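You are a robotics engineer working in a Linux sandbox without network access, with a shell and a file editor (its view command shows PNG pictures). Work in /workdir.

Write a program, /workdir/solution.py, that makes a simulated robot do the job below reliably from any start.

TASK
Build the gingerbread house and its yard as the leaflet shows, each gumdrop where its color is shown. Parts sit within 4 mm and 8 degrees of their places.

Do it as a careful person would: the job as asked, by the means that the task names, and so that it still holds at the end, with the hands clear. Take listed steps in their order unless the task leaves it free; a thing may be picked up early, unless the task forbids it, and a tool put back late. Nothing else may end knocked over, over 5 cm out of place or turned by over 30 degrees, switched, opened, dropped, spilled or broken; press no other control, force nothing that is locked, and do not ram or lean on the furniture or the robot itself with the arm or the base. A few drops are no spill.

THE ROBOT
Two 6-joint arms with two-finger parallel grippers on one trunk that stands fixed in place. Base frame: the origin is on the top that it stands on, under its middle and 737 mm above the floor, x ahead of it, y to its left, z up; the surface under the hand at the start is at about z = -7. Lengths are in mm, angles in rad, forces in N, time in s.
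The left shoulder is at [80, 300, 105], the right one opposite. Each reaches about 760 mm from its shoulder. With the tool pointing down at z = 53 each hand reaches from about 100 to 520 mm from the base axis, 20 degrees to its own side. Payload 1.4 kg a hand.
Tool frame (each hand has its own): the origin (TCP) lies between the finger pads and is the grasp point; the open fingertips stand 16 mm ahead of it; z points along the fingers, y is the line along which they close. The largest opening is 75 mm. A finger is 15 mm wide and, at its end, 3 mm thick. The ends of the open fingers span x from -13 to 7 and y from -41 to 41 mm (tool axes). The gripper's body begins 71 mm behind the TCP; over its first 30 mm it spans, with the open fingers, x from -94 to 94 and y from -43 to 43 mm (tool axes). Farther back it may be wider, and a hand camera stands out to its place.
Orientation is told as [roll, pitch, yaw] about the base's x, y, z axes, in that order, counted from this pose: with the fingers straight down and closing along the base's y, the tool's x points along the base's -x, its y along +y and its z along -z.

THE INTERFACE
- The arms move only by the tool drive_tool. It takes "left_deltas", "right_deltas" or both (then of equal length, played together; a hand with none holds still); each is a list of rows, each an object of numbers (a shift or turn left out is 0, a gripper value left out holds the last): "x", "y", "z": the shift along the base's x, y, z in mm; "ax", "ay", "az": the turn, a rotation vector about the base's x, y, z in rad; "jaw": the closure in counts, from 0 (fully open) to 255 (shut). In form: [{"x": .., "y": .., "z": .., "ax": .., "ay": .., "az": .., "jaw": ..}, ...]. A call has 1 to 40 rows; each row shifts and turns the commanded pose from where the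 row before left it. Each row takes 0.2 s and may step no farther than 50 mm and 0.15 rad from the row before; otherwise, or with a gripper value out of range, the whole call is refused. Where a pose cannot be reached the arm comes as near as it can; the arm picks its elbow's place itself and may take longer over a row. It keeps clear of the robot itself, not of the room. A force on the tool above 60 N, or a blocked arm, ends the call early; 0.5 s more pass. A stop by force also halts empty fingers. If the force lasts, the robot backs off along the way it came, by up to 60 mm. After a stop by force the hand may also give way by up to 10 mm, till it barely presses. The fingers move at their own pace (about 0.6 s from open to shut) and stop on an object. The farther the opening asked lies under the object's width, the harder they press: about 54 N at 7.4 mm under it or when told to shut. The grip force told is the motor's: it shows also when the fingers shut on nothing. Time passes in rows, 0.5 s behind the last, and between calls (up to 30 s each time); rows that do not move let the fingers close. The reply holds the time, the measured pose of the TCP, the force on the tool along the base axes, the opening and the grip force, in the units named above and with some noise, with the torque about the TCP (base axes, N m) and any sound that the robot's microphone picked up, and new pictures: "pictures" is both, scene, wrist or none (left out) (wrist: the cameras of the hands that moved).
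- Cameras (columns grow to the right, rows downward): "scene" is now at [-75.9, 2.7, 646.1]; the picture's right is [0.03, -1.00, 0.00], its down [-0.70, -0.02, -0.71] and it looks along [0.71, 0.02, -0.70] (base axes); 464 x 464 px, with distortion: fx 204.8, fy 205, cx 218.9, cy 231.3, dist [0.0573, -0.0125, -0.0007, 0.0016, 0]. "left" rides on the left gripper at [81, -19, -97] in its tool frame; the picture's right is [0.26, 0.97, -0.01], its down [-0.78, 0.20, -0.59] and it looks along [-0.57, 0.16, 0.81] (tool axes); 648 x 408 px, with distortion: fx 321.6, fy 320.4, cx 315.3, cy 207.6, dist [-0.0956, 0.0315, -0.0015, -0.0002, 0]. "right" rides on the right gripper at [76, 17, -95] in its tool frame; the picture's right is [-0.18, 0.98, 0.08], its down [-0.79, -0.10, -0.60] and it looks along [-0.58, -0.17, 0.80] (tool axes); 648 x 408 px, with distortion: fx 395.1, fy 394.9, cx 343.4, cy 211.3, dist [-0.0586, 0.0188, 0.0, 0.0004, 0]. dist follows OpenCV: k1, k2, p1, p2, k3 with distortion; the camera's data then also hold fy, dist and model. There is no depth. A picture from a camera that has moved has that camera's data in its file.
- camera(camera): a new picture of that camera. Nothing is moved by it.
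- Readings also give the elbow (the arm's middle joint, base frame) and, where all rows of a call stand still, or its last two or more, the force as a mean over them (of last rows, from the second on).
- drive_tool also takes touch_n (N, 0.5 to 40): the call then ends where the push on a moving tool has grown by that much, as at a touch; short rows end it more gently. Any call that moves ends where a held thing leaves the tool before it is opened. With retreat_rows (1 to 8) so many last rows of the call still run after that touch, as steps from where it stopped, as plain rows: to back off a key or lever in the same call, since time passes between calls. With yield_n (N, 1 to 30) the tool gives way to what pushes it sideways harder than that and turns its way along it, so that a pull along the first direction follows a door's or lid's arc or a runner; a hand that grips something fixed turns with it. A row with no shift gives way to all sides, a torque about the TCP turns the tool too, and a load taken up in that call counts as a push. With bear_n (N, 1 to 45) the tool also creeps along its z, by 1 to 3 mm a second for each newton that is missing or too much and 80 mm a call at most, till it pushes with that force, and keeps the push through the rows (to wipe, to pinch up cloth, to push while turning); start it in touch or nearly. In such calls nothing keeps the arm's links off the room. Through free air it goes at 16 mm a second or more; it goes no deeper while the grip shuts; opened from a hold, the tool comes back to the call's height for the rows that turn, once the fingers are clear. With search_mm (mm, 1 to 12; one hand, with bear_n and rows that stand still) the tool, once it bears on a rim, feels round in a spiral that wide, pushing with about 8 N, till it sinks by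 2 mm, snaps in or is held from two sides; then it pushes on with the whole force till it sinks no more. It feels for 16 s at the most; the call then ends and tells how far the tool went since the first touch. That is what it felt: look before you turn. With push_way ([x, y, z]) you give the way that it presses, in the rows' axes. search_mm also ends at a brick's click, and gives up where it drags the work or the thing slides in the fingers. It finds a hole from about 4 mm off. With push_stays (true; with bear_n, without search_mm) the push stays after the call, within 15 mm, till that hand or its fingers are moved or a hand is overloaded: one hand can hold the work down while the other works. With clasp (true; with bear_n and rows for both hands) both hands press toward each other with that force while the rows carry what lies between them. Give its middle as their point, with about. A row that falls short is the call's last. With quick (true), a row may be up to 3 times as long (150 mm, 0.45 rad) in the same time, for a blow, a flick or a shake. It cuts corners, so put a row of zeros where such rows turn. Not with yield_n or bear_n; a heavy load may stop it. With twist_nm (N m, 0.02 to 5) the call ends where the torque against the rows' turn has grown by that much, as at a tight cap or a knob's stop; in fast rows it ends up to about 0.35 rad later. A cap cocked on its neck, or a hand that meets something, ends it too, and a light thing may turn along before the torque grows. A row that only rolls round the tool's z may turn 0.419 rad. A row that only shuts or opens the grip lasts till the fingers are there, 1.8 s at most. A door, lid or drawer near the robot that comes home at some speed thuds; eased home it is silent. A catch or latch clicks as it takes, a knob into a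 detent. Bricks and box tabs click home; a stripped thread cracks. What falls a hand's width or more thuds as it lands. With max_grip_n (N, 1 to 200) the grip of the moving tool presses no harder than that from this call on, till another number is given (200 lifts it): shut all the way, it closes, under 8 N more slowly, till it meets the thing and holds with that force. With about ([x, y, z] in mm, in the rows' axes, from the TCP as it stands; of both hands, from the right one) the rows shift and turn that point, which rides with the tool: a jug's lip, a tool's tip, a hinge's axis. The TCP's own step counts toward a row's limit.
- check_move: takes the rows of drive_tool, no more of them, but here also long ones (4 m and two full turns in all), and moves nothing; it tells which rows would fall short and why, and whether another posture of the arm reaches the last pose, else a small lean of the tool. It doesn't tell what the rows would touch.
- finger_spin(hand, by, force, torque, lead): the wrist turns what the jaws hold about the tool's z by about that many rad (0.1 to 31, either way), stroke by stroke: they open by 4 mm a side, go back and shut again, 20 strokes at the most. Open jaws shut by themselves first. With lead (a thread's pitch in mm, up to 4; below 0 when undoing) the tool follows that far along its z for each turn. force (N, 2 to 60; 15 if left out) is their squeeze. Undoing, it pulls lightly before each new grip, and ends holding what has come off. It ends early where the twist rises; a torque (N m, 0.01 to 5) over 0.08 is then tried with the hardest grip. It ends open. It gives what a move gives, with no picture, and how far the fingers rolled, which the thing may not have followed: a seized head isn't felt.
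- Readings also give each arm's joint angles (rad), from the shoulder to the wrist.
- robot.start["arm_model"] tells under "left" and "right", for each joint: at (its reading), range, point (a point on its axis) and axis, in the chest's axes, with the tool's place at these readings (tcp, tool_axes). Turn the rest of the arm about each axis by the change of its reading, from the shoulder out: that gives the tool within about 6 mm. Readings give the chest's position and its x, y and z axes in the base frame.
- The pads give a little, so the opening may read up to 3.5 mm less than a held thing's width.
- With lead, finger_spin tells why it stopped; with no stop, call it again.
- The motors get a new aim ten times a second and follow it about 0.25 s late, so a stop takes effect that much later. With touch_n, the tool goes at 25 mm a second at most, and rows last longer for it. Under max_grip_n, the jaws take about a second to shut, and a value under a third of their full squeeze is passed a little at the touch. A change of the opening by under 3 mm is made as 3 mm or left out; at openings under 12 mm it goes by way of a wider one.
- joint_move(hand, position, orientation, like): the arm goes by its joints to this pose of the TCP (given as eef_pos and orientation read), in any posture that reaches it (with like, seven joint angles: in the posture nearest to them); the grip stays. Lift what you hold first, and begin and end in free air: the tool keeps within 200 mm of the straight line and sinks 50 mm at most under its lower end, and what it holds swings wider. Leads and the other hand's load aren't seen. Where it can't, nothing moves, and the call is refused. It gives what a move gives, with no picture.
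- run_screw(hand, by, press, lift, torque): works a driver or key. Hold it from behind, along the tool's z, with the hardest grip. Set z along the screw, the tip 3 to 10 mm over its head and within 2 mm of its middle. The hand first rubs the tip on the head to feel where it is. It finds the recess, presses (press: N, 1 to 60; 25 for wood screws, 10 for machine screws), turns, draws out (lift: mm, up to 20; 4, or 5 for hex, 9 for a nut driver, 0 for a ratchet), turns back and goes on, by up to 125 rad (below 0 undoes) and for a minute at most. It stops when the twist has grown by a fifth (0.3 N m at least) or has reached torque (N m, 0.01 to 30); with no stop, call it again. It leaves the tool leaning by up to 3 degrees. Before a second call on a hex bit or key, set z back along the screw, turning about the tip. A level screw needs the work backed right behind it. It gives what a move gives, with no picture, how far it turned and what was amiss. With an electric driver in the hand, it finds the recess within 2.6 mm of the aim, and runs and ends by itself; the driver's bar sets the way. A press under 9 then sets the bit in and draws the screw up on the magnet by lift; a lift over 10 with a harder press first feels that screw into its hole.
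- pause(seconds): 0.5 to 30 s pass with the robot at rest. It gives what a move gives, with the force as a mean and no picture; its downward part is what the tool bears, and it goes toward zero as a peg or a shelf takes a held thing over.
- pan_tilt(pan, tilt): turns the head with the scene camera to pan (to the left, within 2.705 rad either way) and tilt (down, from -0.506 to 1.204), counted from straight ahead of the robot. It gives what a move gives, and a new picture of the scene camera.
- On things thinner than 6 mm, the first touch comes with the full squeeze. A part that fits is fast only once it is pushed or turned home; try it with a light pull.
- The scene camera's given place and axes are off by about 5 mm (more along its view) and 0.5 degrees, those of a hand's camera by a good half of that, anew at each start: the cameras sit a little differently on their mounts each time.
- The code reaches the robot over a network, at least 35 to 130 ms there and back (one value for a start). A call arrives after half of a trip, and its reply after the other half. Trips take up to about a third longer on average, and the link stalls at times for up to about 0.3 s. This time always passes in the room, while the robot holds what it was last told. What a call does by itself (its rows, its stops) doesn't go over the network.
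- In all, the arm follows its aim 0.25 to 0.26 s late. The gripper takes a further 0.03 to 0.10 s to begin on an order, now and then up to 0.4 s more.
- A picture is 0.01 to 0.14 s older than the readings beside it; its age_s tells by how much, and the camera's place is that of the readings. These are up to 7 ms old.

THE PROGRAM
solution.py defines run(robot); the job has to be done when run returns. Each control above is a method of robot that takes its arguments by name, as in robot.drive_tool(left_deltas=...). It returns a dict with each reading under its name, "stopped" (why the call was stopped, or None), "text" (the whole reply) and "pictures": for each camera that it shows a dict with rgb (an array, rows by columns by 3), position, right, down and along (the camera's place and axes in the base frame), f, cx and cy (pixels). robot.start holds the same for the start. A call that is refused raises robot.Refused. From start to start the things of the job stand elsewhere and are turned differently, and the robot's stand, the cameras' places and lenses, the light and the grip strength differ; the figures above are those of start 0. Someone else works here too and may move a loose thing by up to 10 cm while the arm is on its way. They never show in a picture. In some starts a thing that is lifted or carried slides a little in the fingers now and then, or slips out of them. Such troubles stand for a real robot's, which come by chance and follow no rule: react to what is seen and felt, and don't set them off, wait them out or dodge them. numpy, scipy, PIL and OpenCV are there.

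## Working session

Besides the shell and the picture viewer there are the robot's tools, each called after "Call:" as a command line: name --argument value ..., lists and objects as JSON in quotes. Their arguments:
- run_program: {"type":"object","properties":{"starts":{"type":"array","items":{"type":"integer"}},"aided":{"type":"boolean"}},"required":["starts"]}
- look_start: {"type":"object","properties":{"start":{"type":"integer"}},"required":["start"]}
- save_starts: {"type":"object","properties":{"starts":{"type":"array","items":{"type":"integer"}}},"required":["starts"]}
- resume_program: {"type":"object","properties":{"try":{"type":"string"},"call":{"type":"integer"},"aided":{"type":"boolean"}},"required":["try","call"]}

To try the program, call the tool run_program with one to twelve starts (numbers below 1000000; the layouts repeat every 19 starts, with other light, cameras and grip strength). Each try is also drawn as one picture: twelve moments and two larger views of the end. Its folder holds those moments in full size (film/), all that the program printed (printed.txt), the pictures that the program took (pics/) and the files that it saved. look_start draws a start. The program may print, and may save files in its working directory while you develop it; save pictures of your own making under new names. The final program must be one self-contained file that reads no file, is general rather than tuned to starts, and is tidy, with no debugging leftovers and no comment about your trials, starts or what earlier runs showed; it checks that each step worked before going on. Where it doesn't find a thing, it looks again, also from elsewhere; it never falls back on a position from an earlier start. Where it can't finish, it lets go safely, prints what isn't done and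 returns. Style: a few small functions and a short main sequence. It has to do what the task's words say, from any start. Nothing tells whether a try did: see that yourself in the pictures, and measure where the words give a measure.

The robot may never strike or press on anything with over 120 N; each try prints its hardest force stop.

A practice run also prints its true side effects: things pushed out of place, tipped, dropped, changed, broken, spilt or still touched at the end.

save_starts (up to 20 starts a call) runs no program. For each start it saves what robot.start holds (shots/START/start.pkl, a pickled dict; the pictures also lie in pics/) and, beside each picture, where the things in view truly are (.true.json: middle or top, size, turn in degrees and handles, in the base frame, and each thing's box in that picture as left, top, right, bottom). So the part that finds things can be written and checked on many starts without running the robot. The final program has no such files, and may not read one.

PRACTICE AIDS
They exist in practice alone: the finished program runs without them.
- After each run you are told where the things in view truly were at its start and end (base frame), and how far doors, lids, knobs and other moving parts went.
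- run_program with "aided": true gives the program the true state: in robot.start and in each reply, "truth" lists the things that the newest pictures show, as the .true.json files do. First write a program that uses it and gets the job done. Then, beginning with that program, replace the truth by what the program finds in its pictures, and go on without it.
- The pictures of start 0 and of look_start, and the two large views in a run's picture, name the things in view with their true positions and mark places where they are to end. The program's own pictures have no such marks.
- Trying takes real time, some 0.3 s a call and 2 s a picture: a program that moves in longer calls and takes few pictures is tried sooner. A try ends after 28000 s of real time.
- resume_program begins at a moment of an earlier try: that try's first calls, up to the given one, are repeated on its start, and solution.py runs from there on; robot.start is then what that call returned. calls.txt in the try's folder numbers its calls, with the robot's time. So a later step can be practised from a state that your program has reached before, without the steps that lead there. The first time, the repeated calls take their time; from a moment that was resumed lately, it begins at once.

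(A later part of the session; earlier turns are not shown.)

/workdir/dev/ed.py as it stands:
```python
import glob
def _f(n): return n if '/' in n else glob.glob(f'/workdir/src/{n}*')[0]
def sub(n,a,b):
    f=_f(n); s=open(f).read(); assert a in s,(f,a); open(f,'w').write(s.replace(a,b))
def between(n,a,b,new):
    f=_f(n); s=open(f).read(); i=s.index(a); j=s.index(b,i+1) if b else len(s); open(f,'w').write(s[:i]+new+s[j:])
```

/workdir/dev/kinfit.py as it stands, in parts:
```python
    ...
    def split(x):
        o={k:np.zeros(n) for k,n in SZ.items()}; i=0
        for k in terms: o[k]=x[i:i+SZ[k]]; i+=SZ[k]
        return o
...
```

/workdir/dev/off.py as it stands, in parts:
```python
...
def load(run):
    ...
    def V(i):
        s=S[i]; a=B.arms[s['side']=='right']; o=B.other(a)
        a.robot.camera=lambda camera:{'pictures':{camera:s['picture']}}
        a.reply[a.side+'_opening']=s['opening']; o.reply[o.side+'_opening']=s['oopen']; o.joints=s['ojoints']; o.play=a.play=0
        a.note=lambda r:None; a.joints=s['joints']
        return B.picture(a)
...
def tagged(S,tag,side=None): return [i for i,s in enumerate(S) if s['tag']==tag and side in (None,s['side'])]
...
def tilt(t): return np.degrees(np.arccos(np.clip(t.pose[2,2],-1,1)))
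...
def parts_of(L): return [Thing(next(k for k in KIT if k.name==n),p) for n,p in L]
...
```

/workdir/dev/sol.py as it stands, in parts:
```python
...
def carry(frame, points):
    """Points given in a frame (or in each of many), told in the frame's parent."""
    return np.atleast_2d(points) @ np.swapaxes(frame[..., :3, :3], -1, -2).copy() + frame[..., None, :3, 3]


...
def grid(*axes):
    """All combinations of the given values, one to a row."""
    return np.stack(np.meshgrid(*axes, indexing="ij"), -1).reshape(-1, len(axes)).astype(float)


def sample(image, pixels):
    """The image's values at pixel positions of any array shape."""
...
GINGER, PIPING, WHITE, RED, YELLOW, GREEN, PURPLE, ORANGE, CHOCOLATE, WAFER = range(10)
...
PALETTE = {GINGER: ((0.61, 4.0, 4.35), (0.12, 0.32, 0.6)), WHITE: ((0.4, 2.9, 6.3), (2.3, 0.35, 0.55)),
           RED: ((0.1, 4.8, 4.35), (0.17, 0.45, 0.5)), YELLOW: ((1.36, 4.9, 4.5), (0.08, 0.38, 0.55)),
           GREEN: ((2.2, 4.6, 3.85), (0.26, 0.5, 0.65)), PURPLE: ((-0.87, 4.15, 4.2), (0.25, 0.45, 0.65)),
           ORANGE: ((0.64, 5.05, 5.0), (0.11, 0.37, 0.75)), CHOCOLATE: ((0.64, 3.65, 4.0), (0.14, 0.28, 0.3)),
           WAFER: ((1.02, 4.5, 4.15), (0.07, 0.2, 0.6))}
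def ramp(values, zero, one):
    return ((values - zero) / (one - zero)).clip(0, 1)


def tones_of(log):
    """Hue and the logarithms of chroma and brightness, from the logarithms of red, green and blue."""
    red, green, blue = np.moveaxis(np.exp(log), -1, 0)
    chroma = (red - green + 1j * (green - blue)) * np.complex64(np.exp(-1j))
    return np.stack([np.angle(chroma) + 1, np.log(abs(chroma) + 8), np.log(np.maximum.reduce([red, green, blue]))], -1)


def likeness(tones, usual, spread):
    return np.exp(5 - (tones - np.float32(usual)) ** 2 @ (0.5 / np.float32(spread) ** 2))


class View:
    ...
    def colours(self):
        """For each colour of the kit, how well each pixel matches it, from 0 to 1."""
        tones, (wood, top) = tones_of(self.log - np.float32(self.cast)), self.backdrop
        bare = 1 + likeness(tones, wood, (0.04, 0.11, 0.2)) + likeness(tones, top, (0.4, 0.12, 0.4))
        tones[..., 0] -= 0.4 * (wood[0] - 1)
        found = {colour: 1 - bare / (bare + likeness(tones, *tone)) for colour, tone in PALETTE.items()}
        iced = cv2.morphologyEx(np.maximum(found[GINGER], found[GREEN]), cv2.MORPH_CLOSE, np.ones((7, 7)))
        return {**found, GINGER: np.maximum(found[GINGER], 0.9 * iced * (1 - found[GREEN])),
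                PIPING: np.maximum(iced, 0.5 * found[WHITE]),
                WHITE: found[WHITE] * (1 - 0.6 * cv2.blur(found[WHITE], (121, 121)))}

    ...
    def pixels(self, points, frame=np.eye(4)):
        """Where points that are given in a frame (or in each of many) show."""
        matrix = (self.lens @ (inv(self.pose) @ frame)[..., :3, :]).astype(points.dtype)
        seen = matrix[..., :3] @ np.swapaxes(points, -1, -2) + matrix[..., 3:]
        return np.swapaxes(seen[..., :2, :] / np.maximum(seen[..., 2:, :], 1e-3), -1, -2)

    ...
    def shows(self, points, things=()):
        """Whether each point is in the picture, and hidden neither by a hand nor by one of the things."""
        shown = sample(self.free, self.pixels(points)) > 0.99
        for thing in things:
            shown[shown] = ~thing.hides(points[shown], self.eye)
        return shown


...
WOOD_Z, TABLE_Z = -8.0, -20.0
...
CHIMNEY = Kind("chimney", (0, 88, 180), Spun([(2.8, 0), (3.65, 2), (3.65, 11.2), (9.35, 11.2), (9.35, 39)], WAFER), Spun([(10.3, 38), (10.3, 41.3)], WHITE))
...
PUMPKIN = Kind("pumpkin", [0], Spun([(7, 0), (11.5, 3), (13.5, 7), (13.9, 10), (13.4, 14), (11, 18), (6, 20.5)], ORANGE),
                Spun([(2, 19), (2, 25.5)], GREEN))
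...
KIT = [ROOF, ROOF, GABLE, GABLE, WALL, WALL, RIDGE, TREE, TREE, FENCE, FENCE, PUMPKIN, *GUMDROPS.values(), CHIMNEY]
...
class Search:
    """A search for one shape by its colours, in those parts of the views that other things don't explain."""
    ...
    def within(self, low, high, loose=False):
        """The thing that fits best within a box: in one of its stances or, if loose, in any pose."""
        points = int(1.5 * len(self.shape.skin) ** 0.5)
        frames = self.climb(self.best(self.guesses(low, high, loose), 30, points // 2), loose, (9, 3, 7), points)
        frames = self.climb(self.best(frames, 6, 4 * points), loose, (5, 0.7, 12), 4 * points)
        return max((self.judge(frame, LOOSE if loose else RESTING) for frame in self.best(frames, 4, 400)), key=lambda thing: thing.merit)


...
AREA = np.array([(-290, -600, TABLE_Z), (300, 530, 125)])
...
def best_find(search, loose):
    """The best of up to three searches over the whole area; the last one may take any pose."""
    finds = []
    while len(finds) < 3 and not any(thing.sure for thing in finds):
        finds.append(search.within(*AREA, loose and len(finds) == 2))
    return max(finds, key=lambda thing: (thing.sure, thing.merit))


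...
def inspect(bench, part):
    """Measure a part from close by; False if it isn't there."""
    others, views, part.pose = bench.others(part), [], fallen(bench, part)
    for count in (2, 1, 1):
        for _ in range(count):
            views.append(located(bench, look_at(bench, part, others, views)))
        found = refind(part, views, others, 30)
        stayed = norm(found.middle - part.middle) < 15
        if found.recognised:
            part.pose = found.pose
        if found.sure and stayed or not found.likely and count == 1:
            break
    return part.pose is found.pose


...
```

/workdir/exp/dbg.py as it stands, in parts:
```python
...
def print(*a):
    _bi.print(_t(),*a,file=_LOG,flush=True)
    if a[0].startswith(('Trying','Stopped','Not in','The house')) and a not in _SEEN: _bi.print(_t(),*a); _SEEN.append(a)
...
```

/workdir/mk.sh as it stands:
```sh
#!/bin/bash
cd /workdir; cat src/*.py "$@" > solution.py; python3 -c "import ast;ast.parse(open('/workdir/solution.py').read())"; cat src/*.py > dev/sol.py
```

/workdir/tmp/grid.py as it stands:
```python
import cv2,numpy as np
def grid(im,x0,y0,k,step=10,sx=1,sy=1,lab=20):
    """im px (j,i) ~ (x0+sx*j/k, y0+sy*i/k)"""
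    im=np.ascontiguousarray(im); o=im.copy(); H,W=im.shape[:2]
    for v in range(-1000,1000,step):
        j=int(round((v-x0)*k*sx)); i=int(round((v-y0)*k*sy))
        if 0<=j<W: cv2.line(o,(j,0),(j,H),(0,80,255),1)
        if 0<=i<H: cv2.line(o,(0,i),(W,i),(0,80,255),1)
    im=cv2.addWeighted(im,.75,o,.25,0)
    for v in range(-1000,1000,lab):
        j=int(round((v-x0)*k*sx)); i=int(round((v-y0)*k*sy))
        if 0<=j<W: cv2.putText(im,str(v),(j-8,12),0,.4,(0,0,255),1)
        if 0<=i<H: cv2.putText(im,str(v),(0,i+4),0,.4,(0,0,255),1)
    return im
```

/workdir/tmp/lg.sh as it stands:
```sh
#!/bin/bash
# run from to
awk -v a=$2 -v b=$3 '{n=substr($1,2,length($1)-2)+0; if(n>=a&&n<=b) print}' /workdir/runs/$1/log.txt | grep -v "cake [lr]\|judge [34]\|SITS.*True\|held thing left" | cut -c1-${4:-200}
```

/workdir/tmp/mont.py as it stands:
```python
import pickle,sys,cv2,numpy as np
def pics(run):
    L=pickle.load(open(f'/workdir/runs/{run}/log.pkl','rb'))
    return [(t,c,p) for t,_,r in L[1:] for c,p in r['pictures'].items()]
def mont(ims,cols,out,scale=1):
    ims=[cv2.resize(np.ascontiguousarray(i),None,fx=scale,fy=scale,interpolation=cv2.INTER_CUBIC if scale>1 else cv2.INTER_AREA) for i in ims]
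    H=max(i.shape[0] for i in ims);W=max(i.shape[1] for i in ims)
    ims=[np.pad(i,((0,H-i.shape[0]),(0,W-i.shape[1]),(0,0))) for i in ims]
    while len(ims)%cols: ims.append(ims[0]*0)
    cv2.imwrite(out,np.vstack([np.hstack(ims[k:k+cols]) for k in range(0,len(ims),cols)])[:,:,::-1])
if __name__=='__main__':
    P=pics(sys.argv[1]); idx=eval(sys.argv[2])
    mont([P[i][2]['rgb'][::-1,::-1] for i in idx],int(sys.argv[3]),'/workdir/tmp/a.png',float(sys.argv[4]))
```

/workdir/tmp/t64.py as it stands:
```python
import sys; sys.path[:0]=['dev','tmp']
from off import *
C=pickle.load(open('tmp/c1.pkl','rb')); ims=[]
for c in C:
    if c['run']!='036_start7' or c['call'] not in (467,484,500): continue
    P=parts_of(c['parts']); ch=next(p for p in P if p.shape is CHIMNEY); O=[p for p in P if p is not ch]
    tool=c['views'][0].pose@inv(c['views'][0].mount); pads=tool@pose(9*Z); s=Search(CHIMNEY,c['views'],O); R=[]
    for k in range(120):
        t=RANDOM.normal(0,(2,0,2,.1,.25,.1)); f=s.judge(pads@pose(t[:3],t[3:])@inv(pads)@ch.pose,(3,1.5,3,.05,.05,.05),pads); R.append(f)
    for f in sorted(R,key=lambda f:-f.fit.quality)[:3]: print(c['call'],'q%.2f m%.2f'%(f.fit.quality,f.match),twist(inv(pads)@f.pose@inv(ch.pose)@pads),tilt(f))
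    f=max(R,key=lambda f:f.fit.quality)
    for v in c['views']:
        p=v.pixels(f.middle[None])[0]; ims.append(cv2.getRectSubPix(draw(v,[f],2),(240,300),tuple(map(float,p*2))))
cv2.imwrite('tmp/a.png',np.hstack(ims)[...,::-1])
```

View /workdir/tmp/a.png

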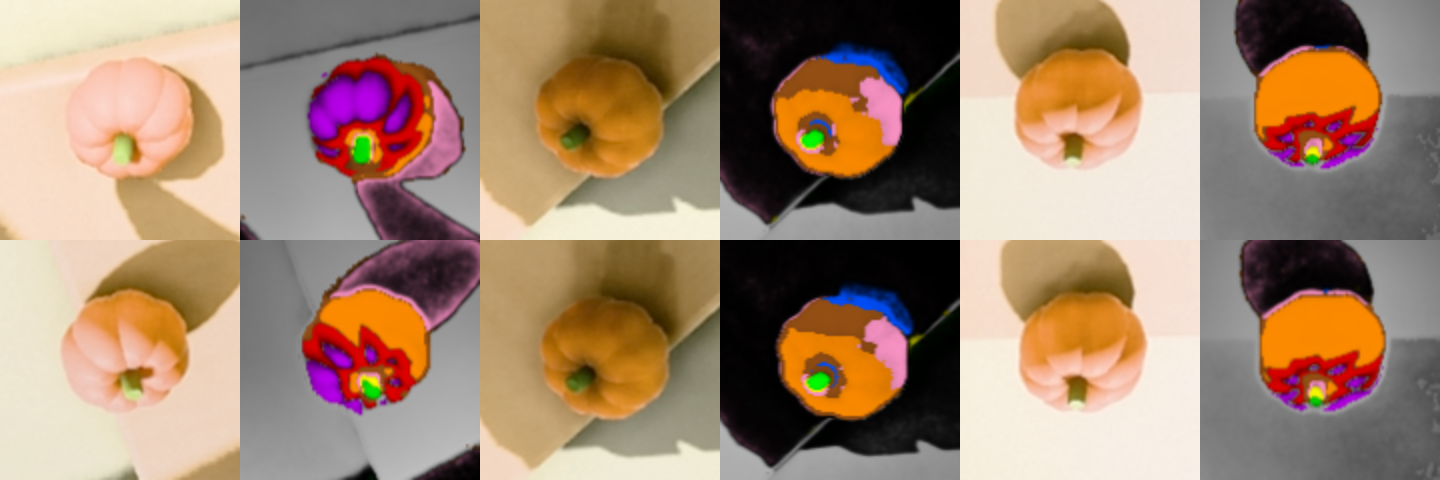

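```bash
cd /workdir && cat > tmp/t61.py <<'E'
import sys; sys.path[:0]=['dev','tmp']
from off import *
run=sys.argv[1]; B,S,V=load(run)
groups=[]; last=-9
for i in tagged(S,'survey'):
    if i>last+1: groups.append([])
    groups[-1].append(i); last=i
for g in groups[1:int(sys.argv[2])]:
    vs=[V(i) for i in g]; parts=parts_of(S[g[0]]['parts'])
    for k in set(KIT):
        if sum(p.shape is k for p in parts)<KIT.count(k):
            t=best_find(Search(k,vs,parts),True)
            u=best_find(Search(k,vs,parts+[t]),True)
            print(run,len(g),k.name,*['%s q%.2f m%.2f t%.0f %s |'%(x.middle,x.fit.quality,x.match,tilt(x),x.likely) for x in(t,u)],flush=True)
E
export OMP_NUM_THREADS=1; (python3 tmp/t61.py 050_start113 10; python3 tmp/t61.py 049_start112 3) > tmp/o1.txt 2>&1 & (python3 tmp/t61.py 050_start115 5; python3 tmp/t61.py 049_start120 6) > tmp/o2.txt 2>&1; wait; cat tmp/o1.txt tmp/o2.txt
```

```text
050_start113 15 chimney [-19.56  57.08  28.59] q0.14 m0.15 t88 False | [ 253.45 -184.75   -1.14] q0.06 m0.23 t0 False |
050_start113 18 chimney [299.78 325.81  -6.48] q0.10 m0.22 t88 False | [280.29 230.43  -0.05] q0.07 m0.26 t88 False |
050_start113 18 chimney [ 244.85 -193.56    0.94] q0.07 m0.40 t19 False | [ 136.65 -590.93   -0.44] q0.11 m0.23 t88 False |
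050_start113 18 chimney [  49.4  -594.09    4.15] q0.12 m0.34 t61 False | [ 115.46 -597.65   -3.61] q0.10 m0.25 t88 False |
050_start113 18 chimney [  95.65 -596.65   -6.35] q0.12 m0.25 t88 False | [ 114.88 -594.85   -2.76] q0.14 m0.25 t62 False |
050_start113 18 chimney [ -3.52 -46.46  73.99] q0.23 m0.26 t20 False | [ 231.49 -188.5    -3.5 ] q0.09 m0.22 t0 False |
050_start113 18 chimney [-10.76 -38.32  78.  ] q0.23 m0.36 t19 False | [  98.11 -595.99   -6.41] q0.10 m0.20 t85 False |
050_start113 18 chimney [ 227.91 -177.38    2.5 ] q0.07 m0.42 t0 False | [ 244.51 -195.3     0.27] q0.08 m0.35 t0 False |
050_start113 18 chimney [  93.7  -599.99   -6.58] q0.11 m0.28 t88 False | [ -4.06 -49.7   70.28] q0.19 m0.20 t18 False |
049_start112 12 chimney [-144.15 -333.67    1.22] q0.41 m0.32 t0 True | [-25.96  58.02  14.23] q0.14 m0.17 t88 False |
050_start115 15 pumpkin [ 122.82 -418.      5.5 ] q0.38 m-0.12 t0 True | [229.63 113.24   1.35] q0.10 m0.00 t0 False |
050_start115 18 pumpkin [ 123.38 -416.52    4.75] q0.38 m0.05 t5 True | [ 309.65 -298.27   -6.26] q0.09 m0.00 t0 False |
050_start115 12 pumpkin [ 123.02 -417.35    5.24] q0.42 m0.36 t0 True | [236.44  67.88   1.12] q0.14 m0.00 t0 False |
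049_start120 15 yellow gumdrop [ 261.24 -172.39   -3.21] q0.20 m0.00 t92 False | [-13.55  -2.14  15.72] q0.31 m0.00 t92 False |
049_start120 18 yellow gumdrop [ 280.18 -376.25   -0.47] q0.10 m0.72 t87 False | [ 294.27 -363.02   -1.78] q0.07 m0.07 t92 False |
049_start120 18 yellow gumdrop [ -72.22 -528.71    0.83] q0.13 m0.71 t92 False | [ -65.64 -521.03   16.47] q0.23 m0.75 t92 True |
049_start120 15 yellow gumdrop [-138.19 -563.19    0.13] q0.39 m0.75 t0 True | [-118.81 -555.77  -14.28] q0.33 m0.76 t92 True |
049_start120 15 yellow gumdrop [ 68.86 -96.49   8.91] q0.35 m0.75 t0 True | [ 45.92 -84.38   4.03] q0.44 m0.58 t101 True |
```

```bash
cd /workdir && cat > tmp/t62.py <<'E'
import sys,glob,os; sys.path[:0]=['dev','tmp']
from off import *
runs=[os.path.basename(os.path.dirname(f)) for f in sorted(glob.glob('runs/04[4-9]_*/shots.pkl')+glob.glob('runs/050_*/shots.pkl'))]
seen=set(); out={}
for run in runs[::-1]:
    st=run.split('start')[1]
    if st in seen: continue
    try: B,S,V=load(run)
    except Exception as e: print(run,e); continue
    if not tagged(S,'leaflet'): continue
    seen.add(st)
    L=tagged(S,'leaflet')[0]; parts=parts_of(S[L]['parts'])
    ch=[p for p in parts if p.shape is CHIMNEY]
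    if not ch: print(run,'no chimney'); continue
    ch=ch[0]; rows=[]
    for i in [i for i in tagged(S,'survey') if i<L]:
        v=V(i); top=carry(ch.pose,[(0,0,41.4)])
        if v.shows(top,parts)[0] and norm(v.eye-top)<480:
            c=v.pixels(top); T=tones_of(v.log-np.float32(v.cast)); w=v.free
            loc=cv2.blur(T[...,2]*w,(61,61))/(cv2.blur(w,(61,61))+1e-3)
            rows.append(np.r_[sample(T,c)[0],sample(loc,c),sample(v.colours[WHITE],c)])
    rows=np.array(rows); print(run,len(rows),np.median(rows,0),'minW %.2f'%rows[:,4].min(),B.arms[1].backdrop,flush=True)
E
OMP_NUM_THREADS=1 python3 tmp/t62.py 2>&1 | sed 's/array//g; s/, dtype=float32//g'
```

```text
050_start124 2 [1.83 2.51 5.51 5.18 0.79] minW 0.78 [([0.96, 3.84, 4.96]), ([2.19, 3.19, 4.8 ])]
050_start120 2 [-0.27  2.22  5.38  4.97  0.76] minW 0.71 [([1.05, 3.88, 4.93]), ([1.62, 3.41, 4.94])]
050_start118 3 [0.69 2.29 5.48 5.1  0.71] minW 0.63 [([1.  , 3.95, 4.99]), ([2.  , 3.61, 5.  ])]
050_start116 3 [-1.05  2.35  5.29  4.87  0.81] minW 0.73 [([1.03, 3.89, 4.7 ]), ([2.04, 3.55, 4.73])]
050_start115 6 [1.6  2.4  5.08 4.7  0.7 ] minW 0.30 [([1.15, 3.81, 4.65]), ([2.1 , 3.18, 4.54])]
050_start114 4 [2.37 2.16 5.35 5.12 0.59] minW 0.57 [([0.99, 3.91, 4.94]), ([1.72, 3.63, 4.84])]
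050_start113 7 [-1.83  2.33  5.12  4.68  0.63] minW 0.46 [([1.13, 3.71, 4.52]), ([2.  , 3.12, 4.54])]
049_start53 4 [2.39 2.54 5.34 4.97 0.77] minW 0.69 [([1.03, 3.94, 4.97]), ([1.78, 3.4 , 4.95])]
049_start128 11 [1.05 3.14 5.45 5.28 0.68] minW 0.00 [([1.04, 3.78, 4.64]), ([1.73, 3.36, 4.72])]
049_start123 3 [-0.99  2.19  5.51  5.24  0.8 ] minW 0.78 [([1.15, 3.92, 4.99]), ([2.  , 3.65, 4.86])]
049_start119 2 [0.62 2.51 5.08 4.85 0.81] minW 0.73 [([1.12, 3.98, 4.88]), ([1.89, 3.35, 4.95])]
049_start112 no chimney
049_start111 5 [1.31 2.45 5.23 4.85 0.83] minW 0.81 [([1.14, 3.84, 4.71]), ([2.01, 3.61, 4.68])]
048_start110 2 [1.76 2.38 5.2  4.96 0.72] minW 0.67 [([1.08, 4.  , 4.9 ]), ([1.91, 3.96, 4.91])]
048_start108 3 [3.6  3.36 5.57 5.22 0.72] minW 0.51 [([1.12, 3.97, 4.9 ]), ([2.07, 3.24, 4.88])]
048_start107 4 [0.92 2.35 5.21 4.88 0.81] minW 0.78 [([1.02, 3.98, 4.88]), ([1.94, 3.79, 4.9 ])]
048_start106 3 [0.99 2.59 5.46 5.04 0.72] minW 0.64 [([0.92, 3.87, 5.14]), ([2.14, 3.43, 5.18])]
048_start103 3 [-1.87  2.94  5.5   5.25  0.84] minW 0.69 [([1.09, 3.9 , 4.82]), ([2.11, 3.16, 4.75])]
048_start102 2 [-1.88  2.77  5.36  4.86  0.87] minW 0.84 [([1.12, 3.76, 4.68]), ([1.96, 3.2 , 4.58])]
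```

```bash
cd /workdir && cat > tmp/t63.py <<'E'
import sys,glob,os; sys.path[:0]=['dev','tmp']
from off import *
def colours(self,var):
    tones, (wood, top) = tones_of(self.log - np.float32(self.cast)), self.backdrop
    if 'c' in var:
        tones = tones_of(self.log - np.float32(self.cast)*ramp(self.log.max(2,keepdims=True),5.65,5.3))
    bare = 1 + likeness(tones, wood, (0.04, 0.11, 0.2)) + likeness(tones, top, (0.4, 0.12, 0.4))
    tones[..., 0] -= 0.4 * (wood[0] - 1)
    found = {colour: 1 - bare / (bare + likeness(tones, *tone)) for colour, tone in PALETTE.items()}
    iced = cv2.morphologyEx(np.maximum(found[GINGER], found[GREEN]), cv2.MORPH_CLOSE, np.ones((7, 7)))
    r={**found, GINGER: np.maximum(found[GINGER], 0.9 * iced * (1 - found[GREEN])),
            PIPING: np.maximum(iced, 0.5 * found[WHITE]),
            WHITE: found[WHITE] * (1 - 0.6 * cv2.blur(found[WHITE], (121, 121)))}
    if 's' in var: r[WAFER]=np.maximum(found[WAFER],0.5*found[CHOCOLATE])
    if 'w' in var:
        pale=self.log.min(2)
        spot=ramp(cv2.morphologyEx(pale,cv2.MORPH_TOPHAT,np.ones((61,61))),0,0.5)
        r[WHITE]=np.sqrt(found[WHITE])*(0.35+0.65*spot)
    if 'v' in var:
        pale=self.log.min(2)
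        spot=ramp(cv2.morphologyEx(pale,cv2.MORPH_TOPHAT,np.ones((61,61))),0,0.5)
        r[WHITE]=np.sqrt(found[WHITE])*(0.6+0.4*spot)* (1 - 0.5 * cv2.blur(found[WHITE], (121, 121)))
    return r
VARS=sys.argv[2].split(',')
runs='050_start113 050_start115 050_start124 050_start120 050_start118 050_start116 050_start114 049_start53 049_start128 049_start123 049_start119 049_start112 049_start111 048_start110 048_start108 048_start107 048_start106 048_start103 048_start102'.split()
for run in runs[int(sys.argv[1])::2]:
    B,S,V=load(run); groups=[]; last=-9
    for i in tagged(S,'survey'):
        if i>last+1: groups.append([])
        groups[-1].append(i); last=i
    groups[0]=groups[0][:12]
    for g in groups[:5 if run[-3:] in('113',) else 3 if run[-3:]=='115' else 1]:
        vs=[V(i) for i in g]; line=run
        L=max(g[-1],tagged(S,'leaflet')[0]); parts=parts_of(S[L]['parts'])
        for k in (CHIMNEY,PUMPKIN):
            true=[p for p in parts_of(S[tagged(S,'leaflet')[0]]['parts'])+parts_of(S[tagged(S,'take '+k.name)[0]]['parts']) if p.shape is k][0]
            if g is not groups[0] and any(p.shape is k for p in parts): continue
            line+=' || '+k.name[:2]
            for var in VARS:
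                for v in vs: v.colours=colours(v,var)
                t=best_find(Search(k,vs,[p for p in parts if p.shape is not k]),False)
                line+=' %s%.2f/%5.2f'%(' ' if norm(t.middle-true.middle)<9 else 'X',t.fit.quality,t.match)
        print(line,flush=True)
E
export OMP_NUM_THREADS=1; for i in 0 1; do python3 tmp/t63.py $i 0,cs,csw,csv > tmp/o$i.txt 2>&1 & done; wait; cat tmp/o0.txt tmp/o1.txt
```

```text
050_start113 || ch  0.40/ 0.34  0.41/ 0.36  0.42/ 0.61  0.42/ 0.56 || pu  0.42/ 0.41  0.43/ 0.43  0.45/ 0.43  0.43/ 0.44
050_start113 || ch X0.12/ 0.15 X0.11/ 0.16 X0.15/ 0.49  0.33/ 0.19
050_start113 || ch X0.13/ 0.20 X0.07/ 0.25 X0.08/ 0.66 X0.08/ 0.39
050_start113 || ch X0.06/ 0.40 X0.08/ 0.36 X0.13/ 0.51 X0.10/ 0.40
050_start113
050_start124 || ch  0.54/ 0.50  0.56/ 0.47 X0.08/ 0.67  0.53/ 0.55 || pu  0.50/ 0.42  0.52/ 0.58  0.54/ 0.55  0.54/ 0.59
050_start118 || ch  0.52/ 0.37  0.52/ 0.30  0.52/ 0.68  0.53/ 0.43 || pu  0.54/ 0.56  0.52/ 0.59  0.51/ 0.59  0.54/ 0.58
050_start114 || ch  0.55/ 0.43 X0.16/-0.01 X0.10/ 0.58  0.55/ 0.32 || pu  0.52/ 0.62  0.54/ 0.63  0.53/ 0.63  0.52/ 0.61
049_start128 || ch  0.31/ 0.16  0.32/ 0.15 X0.16/ 0.58 X0.23/ 0.26 || pu  0.56/ 0.73  0.56/ 0.72  0.56/ 0.73  0.57/ 0.73
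049_start119 || ch  0.47/ 0.42  0.50/ 0.42 X0.13/ 0.58  0.48/ 0.55 || pu  0.51/ 0.69  0.52/ 0.68  0.52/ 0.69  0.52/ 0.69
049_start111 || ch  0.46/ 0.54  0.49/ 0.56 X0.08/ 0.64  0.46/ 0.65 || pu  0.44/ 0.01  0.43/ 0.01  0.41/ 0.02  0.42/ 0.02
048_start108 || ch X0.13/ 0.29 X0.03/-0.01 X0.15/ 0.65 X0.17/ 0.45 || pu  0.37/ 0.35  0.42/ 0.52  0.43/ 0.53  0.42/ 0.54
048_start106 || ch X0.21/ 0.35 X0.08/ 0.21 X0.13/ 0.57 X0.11/ 0.37 || pu  0.41/ 0.65  0.41/ 0.65  0.40/ 0.66  0.41/ 0.65
048_start102 || ch  0.49/ 0.50  0.52/ 0.40 X0.12/ 0.53  0.51/ 0.54 || pu  0.57/ 0.68  0.55/ 0.70  0.56/ 0.70  0.56/ 0.70
050_start115 || ch X0.19/ 0.47  0.47/ 0.35 X0.09/ 0.62  0.46/ 0.54 || pu  0.36/-0.14 X0.33/ 0.00 X0.35/ 0.00  0.37/-0.07
050_start115 || pu  0.37/-0.10  0.39/ 0.00  0.39/ 0.01  0.39/-0.02
050_start115 || pu  0.39/ 0.03  0.39/ 0.09  0.39/ 0.09  0.40/ 0.10
050_start120 || ch  0.46/ 0.53  0.49/ 0.57  0.49/ 0.75  0.50/ 0.66 || pu  0.46/ 0.51  0.47/ 0.54  0.49/ 0.52  0.45/ 0.55
050_start116 || ch  0.46/ 0.27  0.51/ 0.36 X0.07/ 0.58  0.50/ 0.49 || pu  0.44/ 0.57  0.45/ 0.74  0.46/ 0.73  0.45/ 0.73
049_start53 || ch  0.46/ 0.34 X0.21/ 0.27 X0.19/ 0.52  0.47/ 0.31 || pu  0.59/ 0.52  0.56/ 0.53  0.58/ 0.53  0.57/ 0.50
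049_start123 || ch  0.42/ 0.56  0.42/ 0.45 X0.10/ 0.65  0.42/ 0.58 || pu  0.40/ 0.58  0.40/ 0.58  0.39/ 0.58  0.39/ 0.58
049_start112 || ch X0.11/ 0.35 X0.10/ 0.44 X0.09/ 0.79 X0.09/ 0.52 || pu  0.45/ 0.64  0.47/ 0.62  0.47/ 0.63  0.47/ 0.63
048_start110 || ch  0.46/ 0.38 X0.03/ 0.16 X0.14/ 0.56 X0.03/ 0.20 || pu  0.48/ 0.76  0.47/ 0.76  0.48/ 0.77  0.48/ 0.76
048_start107 || ch  0.48/ 0.37  0.50/ 0.37 X0.08/ 0.59  0.51/ 0.52 || pu  0.47/ 0.50 X0.03/ 0.78 X0.03/ 0.78 X0.04/ 0.78
048_start103 || ch  0.40/ 0.42  0.40/ 0.41 X0.14/ 0.56  0.39/ 0.38 || pu  0.49/ 0.52  0.50/ 0.55  0.52/ 0.54  0.55/ 0.55
```

```bash
cd /workdir && python3 - <<'E'
s=open('tmp/t63.py').read()
s=s.replace("VARS=","""TILES=[(low,low+(200,190,145)) for low in grid((-290,-95,100),np.arange(-600,400,188),[TABLE_Z])]
def best_find(search, loose):
    finds = []
    for box in [AREA,AREA]+TILES:
        finds.append(search.within(*box))
        if finds[-1].sure: break
    return max(finds, key=lambda thing: (thing.sure, thing.likely, thing.merit))
VARS=""")
open('tmp/t64.py','w').write(s)
E
export OMP_NUM_THREADS=1; time (for i in 0 1; do python3 tmp/t64.py $i 0,csv,cs > tmp/o$i.txt 2>&1 & done; wait); cat tmp/o0.txt tmp/o1.txt
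```

```text
050_start113 || ch  0.40/ 0.34  0.41/ 0.56  0.41/ 0.37 || pu  0.44/ 0.41  0.43/ 0.41  0.43/ 0.43
050_start113 || ch X0.30/ 0.00  0.29/ 0.22 X0.38/ 0.00
050_start113 || ch X0.37/ 0.10 X0.41/ 0.27 X0.41/ 0.12
050_start113 || ch X0.29/ 0.00  0.38/ 0.37 X0.29/-0.16
050_start113
050_start124 || ch  0.54/ 0.53  0.56/ 0.54  0.54/ 0.49 || pu  0.51/ 0.42  0.54/ 0.59  0.53/ 0.55
050_start118 || ch  0.52/ 0.35  0.53/ 0.43  0.52/ 0.32 || pu  0.52/ 0.60  0.53/ 0.58  0.52/ 0.56
050_start114 || ch  0.56/ 0.45  0.55/ 0.32  0.53/ 0.02 || pu  0.53/ 0.61  0.52/ 0.63  0.53/ 0.63
049_start128 || ch  0.31/ 0.16 X0.40/ 0.00 X0.40/ 0.00 || pu  0.55/ 0.73  0.55/ 0.73  0.58/ 0.73
049_start119 || ch  0.45/ 0.41  0.48/ 0.56  0.45/ 0.39 || pu  0.51/ 0.62  0.51/ 0.65  0.51/ 0.69
049_start111 || ch  0.46/ 0.54  0.49/ 0.64  0.49/ 0.53 || pu  0.43/ 0.03  0.43/ 0.02  0.43/ 0.01
048_start108 || ch X0.40/ 0.00 X0.17/ 0.43 X0.13/ 0.34 || pu  0.36/ 0.35  0.40/ 0.56  0.40/ 0.56
048_start106 || ch X0.22/ 0.36 X0.24/ 0.22 X0.33/ 0.00 || pu  0.41/ 0.66  0.41/ 0.65  0.42/ 0.64
048_start102 || ch  0.50/ 0.51  0.51/ 0.55  0.51/ 0.38 || pu  0.57/ 0.70  0.55/ 0.69  0.56/ 0.70
050_start115 || ch X0.19/ 0.47  0.46/ 0.53  0.46/ 0.32 || pu  0.34/-0.08 X0.35/ 0.00 X0.34/ 0.00
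050_start115 || pu  0.38/-0.09  0.39/ 0.00  0.39/ 0.02
050_start115 || pu  0.38/ 0.05  0.39/ 0.10  0.39/ 0.09
050_start120 || ch  0.47/ 0.53  0.49/ 0.66  0.49/ 0.57 || pu  0.46/ 0.54  0.48/ 0.53  0.47/ 0.53
050_start116 || ch  0.48/ 0.30  0.51/ 0.49  0.50/ 0.35 || pu  0.44/ 0.61  0.45/ 0.75  0.46/ 0.73
049_start53 || ch  0.47/ 0.34  0.48/ 0.32  0.48/ 0.13 || pu  0.57/ 0.53  0.57/ 0.53  0.57/ 0.52
049_start123 || ch  0.40/ 0.56  0.43/ 0.58  0.43/ 0.49 || pu  0.39/ 0.58  0.39/ 0.58  0.39/ 0.60
049_start112 || ch  0.39/ 0.27  0.45/ 0.39  0.45/ 0.29 || pu  0.46/ 0.63  0.47/ 0.61  0.46/ 0.62
048_start110 || ch  0.46/ 0.37  0.47/ 0.34  0.48/ 0.23 || pu  0.48/ 0.76  0.48/ 0.77  0.48/ 0.77
048_start107 || ch  0.47/ 0.37  0.51/ 0.51  0.50/ 0.37 || pu  0.48/ 0.51 X0.37/ 0.00 X0.36/ 0.00
048_start103 || ch  0.39/ 0.44  0.40/ 0.39  0.41/ 0.40 || pu  0.52/ 0.53  0.53/ 0.55  0.52/ 0.56
real	2m48.031s
user	4m58.666s
sys	0m2.554s
```

```bash
cd /workdir && sed -i 's/for k in (CHIMNEY,PUMPKIN)/for k in (CHIMNEY,)/; s/groups\[:5 if/groups[:11 if/' tmp/t63.py; export OMP_NUM_THREADS=1; time (for i in 0 1; do python3 tmp/t63.py $i 0,0,v,v,sv,sv > tmp/o$i.txt 2>&1 & done; wait); cat tmp/o0.txt tmp/o1.txt
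```

```text
050_start113 || ch  0.40/ 0.34  0.40/ 0.35  0.45/ 0.53  0.41/ 0.56  0.42/ 0.56  0.41/ 0.55
050_start113 || ch X0.13/ 0.15 X0.09/ 0.16  0.29/ 0.21  0.32/ 0.21  0.29/ 0.22  0.32/ 0.23
050_start113 || ch X0.08/ 0.26 X0.08/ 0.25 X0.08/ 0.40 X0.07/ 0.40 X0.12/ 0.30 X0.12/ 0.30
050_start113 || ch X0.07/ 0.40 X0.07/ 0.40 X0.10/ 0.39 X0.10/ 0.38 X0.09/ 0.40 X0.10/ 0.38
050_start113
050_start113 || ch X0.11/ 0.25 X0.11/ 0.26  0.36/ 0.31  0.31/ 0.27 X0.12/ 0.32  0.37/ 0.32
050_start113 || ch X0.10/ 0.18 X0.13/ 0.17 X0.11/ 0.31 X0.11/ 0.31 X0.13/ 0.32 X0.12/ 0.33
050_start113
050_start113 || ch X0.05/ 0.43 X0.04/ 0.44 X0.06/ 0.55 X0.08/ 0.54 X0.06/ 0.55 X0.10/ 0.37
050_start113 || ch X0.11/ 0.28 X0.11/ 0.26 X0.10/ 0.41 X0.10/ 0.41 X0.12/ 0.39 X0.12/ 0.41
050_start113
050_start124 || ch  0.54/ 0.51  0.52/ 0.49  0.54/ 0.57  0.54/ 0.56  0.56/ 0.57  0.56/ 0.56
050_start118 || ch  0.52/ 0.37  0.52/ 0.36  0.52/ 0.48  0.52/ 0.47  0.53/ 0.49  0.53/ 0.48
050_start114 || ch  0.56/ 0.42  0.55/ 0.45  0.56/ 0.60  0.56/ 0.60  0.55/ 0.59  0.56/ 0.58
049_start128 || ch  0.31/ 0.16  0.31/ 0.15 X0.12/ 0.39  0.32/ 0.19  0.31/ 0.20  0.31/ 0.19
049_start119 || ch  0.43/ 0.39  0.47/ 0.42  0.47/ 0.56  0.47/ 0.55  0.50/ 0.55  0.49/ 0.56
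049_start111 || ch  0.44/ 0.55  0.45/ 0.51  0.44/ 0.66  0.45/ 0.61  0.47/ 0.68  0.49/ 0.64
048_start108 || ch X0.17/ 0.27 X0.14/ 0.30 X0.18/ 0.42 X0.15/ 0.43 X0.15/ 0.43 X0.17/ 0.42
048_start106 || ch X0.20/ 0.39 X0.21/ 0.35 X0.22/ 0.42 X0.22/ 0.44 X0.20/ 0.48 X0.20/ 0.48
048_start102 || ch  0.49/ 0.50  0.49/ 0.50  0.49/ 0.60  0.48/ 0.61  0.52/ 0.61  0.52/ 0.60
050_start115 || ch X0.19/ 0.47  0.43/ 0.35  0.45/ 0.51 X0.12/ 0.41  0.46/ 0.53 X0.10/ 0.42
050_start115
050_start115
050_start120 || ch  0.47/ 0.52  0.46/ 0.53  0.45/ 0.64  0.46/ 0.64  0.49/ 0.64  0.50/ 0.64
050_start116 || ch  0.45/ 0.29  0.46/ 0.30  0.46/ 0.46  0.47/ 0.48  0.51/ 0.49  0.51/ 0.48
049_start53 || ch  0.47/ 0.38  0.48/ 0.35  0.47/ 0.45  0.47/ 0.44 X0.23/ 0.32 X0.21/ 0.39
049_start123 || ch  0.40/ 0.58  0.41/ 0.55  0.39/ 0.62  0.41/ 0.64  0.43/ 0.64  0.42/ 0.63
049_start112 || ch X0.11/ 0.35 X0.12/ 0.36 X0.10/ 0.45 X0.11/ 0.47  0.45/ 0.41  0.46/ 0.41
048_start110 || ch  0.47/ 0.39  0.47/ 0.38 X0.11/ 0.45  0.44/ 0.39  0.48/ 0.43 X0.15/ 0.40
048_start107 || ch  0.48/ 0.37  0.48/ 0.37  0.47/ 0.49  0.47/ 0.52  0.51/ 0.54  0.51/ 0.51
048_start103 || ch  0.40/ 0.44  0.40/ 0.44  0.40/ 0.39  0.40/ 0.39  0.41/ 0.39  0.40/ 0.39
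real	2m21.566s
user	3m23.124s
sys	0m2.662s
```

```bash
cd /workdir && grep -n "WHITE" src/35_kit.py src/15_shape.py | cut -c1-140; python3 - <<'E'
import glob,re
for f in sorted(glob.glob('runs/0[345]*/log.txt')):
    for l in open(f):
        m=re.search(r'INSPECT.*moved ([\d.]+).* q(-?[\d.]+) m(-?[\d.]+)',l)
        if m:
            d,q,mm=map(float,m.groups())
            if q+.25*mm>.33 and not(mm>.05 or q>.45): print(f[5:-8],l.strip())
E
```

```text
src/35_kit.py:55:             Spun([(9.8, 5), (9.8, 18.3)], WHITE), Spun([(10.5, 10.5), (10.5, 13.8)], RED))
src/35_kit.py:57:CHIMNEY = Kind("chimney", (0, 88, 180), Spun([(2.8, 0), (3.65, 2), (3.65, 11.2), (9.35, 11.2), (9.35, 39)], WAFER), Spun([(
src/35_kit.py:58:CHIMNEY.skin[CHIMNEY.skin[:, 7] == WHITE, 6] *= 8  # Only its cap tells it from wood in the shade.
src/15_shape.py:3:GINGER, PIPING, WHITE, RED, YELLOW, GREEN, PURPLE, ORANGE, CHOCOLATE, WAFER = range(10)
031_start53 [911] INSPECT pumpkin [74.2 24.8 85. ] moved 8.7 tilt 41 q0.36 m0.00
034_start1 [1297] INSPECT pumpkin [-111.9 -619.1    1.6] moved 60.5 tilt 0 q0.38 m0.00
034_start2 [806] INSPECT tree [238.   86.   14.5] moved 9.0 tilt 0 q0.41 m0.00
034_start2 [809] INSPECT tree [235.8  87.7  22.2] moved 0.9 tilt 0 q0.40 m0.00
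034_start53 [882] INSPECT red gumdrop [69.1 31.9 16.6] moved 40.5 tilt 92 q0.38 m0.00
036_start7 [1058] INSPECT chimney [-195.3  159.8  -10.7] moved 1.4 tilt 88 q0.39 m-0.14
036_start7 [1061] INSPECT chimney [-194.7  160.1  -10.4] moved 0.8 tilt 88 q0.45 m-0.01
036_start7 [1063] INSPECT chimney [-194.5  160.4  -10.2] moved 0.6 tilt 88 q0.45 m0.02
050_start113 [516] INSPECT chimney [ 154.3 -394.9   14.3] moved 1.0 tilt 0 q0.40 m-0.06
050_start113 [518] INSPECT chimney [ 154.  -395.2   14.1] moved 1.1 tilt 0 q0.37 m-0.07
050_start113 [520] INSPECT chimney [ 154.1 -395.1   14. ] moved 1.1 tilt 0 q0.40 m-0.05
050_start113 [1126] INSPECT chimney [ 154.4 -394.8   13.4] moved 0.5 tilt 0 q0.39 m-0.02
050_start115 [730] INSPECT pumpkin [ 122.7 -417.6    4.8] moved 1.3 tilt 0 q0.39 m-0.16
050_start115 [732] INSPECT pumpkin [ 122.7 -417.7    5.1] moved 1.1 tilt 0 q0.41 m-0.06
050_start115 [734] INSPECT pumpkin [ 122.9 -417.6    5.4] moved 1.0 tilt 0 q0.39 m-0.07
050_start124 [693] INSPECT pumpkin [ 142.7 -369.7    5.8] moved 2.5 tilt 0 q0.41 m0.01
```

```bash
cd /workdir && PYTHONPATH=dev python3 - <<'E'
from ed import *
sub('65','''        stayed = norm(found.middle - part.middle) < 15
        if found.recognised:
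            part.pose = found.pose
        if found.sure and stayed or not found.likely and count == 1:''','''        moved = norm(found.middle - part.middle)
        if found.recognised or found.likely and moved < 4:
            part.pose = found.pose
        if found.sure and moved < 15 or not found.likely and count == 1:''')
sub('20','''        return {**found, GINGER''','''        pale_spot = ramp(cv2.morphologyEx(self.log.min(2), cv2.MORPH_TOPHAT, np.ones((61, 61))), -0.75, 0.5)
        return {**found, GINGER''')
sub('20','WHITE: found[WHITE] * (1 - 0.6 * cv2.blur','WHITE: np.sqrt(found[WHITE]) * pale_spot * (1 - 0.5 * cv2.blur')
E
./mk.sh exp/dbg.py; tmp/lg.sh 050_start124 835 900 260; echo; tmp/lg.sh 049_start123 0 520 150 | grep -v "held\|lower\|judge" | head -60
```

```text
[838]    held 2 (-0.2 0.3 0.3 | 0.1 0.0 -0.0) q0.44 m0.41
[846]    lower -0.7,-0.5,5.0/-0 0.8,-0.5,1.5/1 -0.8,0.5,-1.6/0
[850]    judge 2 (0.2 -0.5 -0.2 | -0.1 0.1 -0.0) q0.61 m0.66
[857] INSPECT yellow gumdrop [-137.6 -199.8  -11.4] moved 1.6 tilt 92 q0.78 m0.82
[857]   PLAN right cost 7.2 to [  24.2 -344.1   -4. ] hold [-12.9   0.   14.6] tilts 32 31
[862]   STOP right None ["right hand out of reach, approached as far as the arm can: row 35 (row 35: the arm would meet the robot's body; short by 8.0 mm and 0.017 rad)"]
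[863]   STOP right None ["right hand out of reach, approached as far as the arm can: row 1 (row 1: the arm would meet the robot's body; short by 4.0 mm and 0.0 rad)"]
[863] Trying again: the right arm was stopped on its way.
[881] INSPECT yellow gumdrop [-137.6 -200.1  -11. ] moved 0.5 tilt 92 q0.77 m0.82
[881]   PLAN right cost 7.7 to [  32.  -313.6   -4. ] hold [-11.2   0.   21.5] tilts 22 41
[888]    judge 1 (-0.7 -0.1 -0.1 | -0.0 -0.0 0.0) q0.51 m0.66

[94] FOUND 17 pictures 38 chimney [  44.3 -308.5   12.4]
[96] leaflet (3, 5, 4, 6)
[103] INSPECT gable [ 74.  230.5  43.8] moved 2.5 tilt 0 q0.48 m0.67
[103]   PLAN left cost 1.2 to [69.3  0.   0. ] hold [-0.  21.1 81.7] tilts 20 20
[116]    grip True w6.0 5.4/10.8
[149] INSPECT gable [135.7 231.3  51. ] moved 6.1 tilt 0 q0.36 m0.57
[149] Trying again: no hand can take the gable to its place.
[168] INSPECT gable [136.8 230.9  47. ] moved 4.2 tilt 0 q0.35 m0.60
[168] Trying again: no hand can take the gable to its place.
[187] INSPECT gable [140.1 231.7  45.3] moved 3.8 tilt 0 q0.44 m0.68
[187] Trying again: no hand can take the gable to its place.
[206] INSPECT gable [140.7 229.7  44.7] moved 2.1 tilt 0 q0.45 m0.66
[206] Trying again: no hand can take the gable to its place.
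[229] FOUND 17 pictures 87 gable [139.5 231.2  45.7]
[237] INSPECT gable [141.2 230.9  42.6] moved 3.6 tilt 0 q0.46 m0.70
[237] Trying again: no hand can take the gable to its place.
[256] INSPECT gable [140.7 230.7  43.4] moved 1.1 tilt 0 q0.46 m0.67
[256] Trying again: no hand can take the gable to its place.
[275] INSPECT gable [141.2 230.3  44. ] moved 0.9 tilt 0 q0.46 m0.69
[275] Trying again: no hand can take the gable to its place.
[294] INSPECT gable [140.5 230.9  43. ] moved 1.3 tilt 0 q0.45 m0.69
[294] Trying again: no hand can take the gable to its place.
[316] FOUND 17 pictures 123 gable [138.3 230.   47.3]
[323] INSPECT gable [140.8 229.7  44.7] moved 3.7 tilt 0 q0.47 m0.69
[323] Trying again: no hand can take the gable to its place.
[343] INSPECT gable [141.2 231.   44.5] moved 1.4 tilt 0 q0.46 m0.63
[343] Trying again: no hand can take the gable to its place.
[362] INSPECT gable [141.1 230.7  44.7] moved 0.4 tilt 0 q0.45 m0.63
[362] Trying again: no hand can take the gable to its place.
[381] INSPECT gable [139.4 230.9  45. ] moved 1.7 tilt 0 q0.44 m0.63
[381]   PLAN left cost 3.7 to [-11.7   0.    0. ] hold [-0.  55.1 55.4] tilts 10 10
[396]    grip True w6.0 5.4/15.7
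[422] INSPECT wall [-48.3 223.9  22.5] moved 2.6 tilt 0 q0.48 m0.57
[422]   PLAN left cost 0.8 to [ 28.8 -38.9   0. ] hold [ 0.   4.5 59.7] tilts 20 20
[435]    grip True w6.0 5.3/15.1
[490] INSPECT wall [-14.7 233.1  22.1] moved 2.5 tilt 0 q0.47 m0.74
[490]   PLAN left cost 1.4 to [28.8 38.9  0. ] hold [ 0.   4.5 59.7] tilts 20 20
[503]    grip True w6.0 5.4/10.1
```

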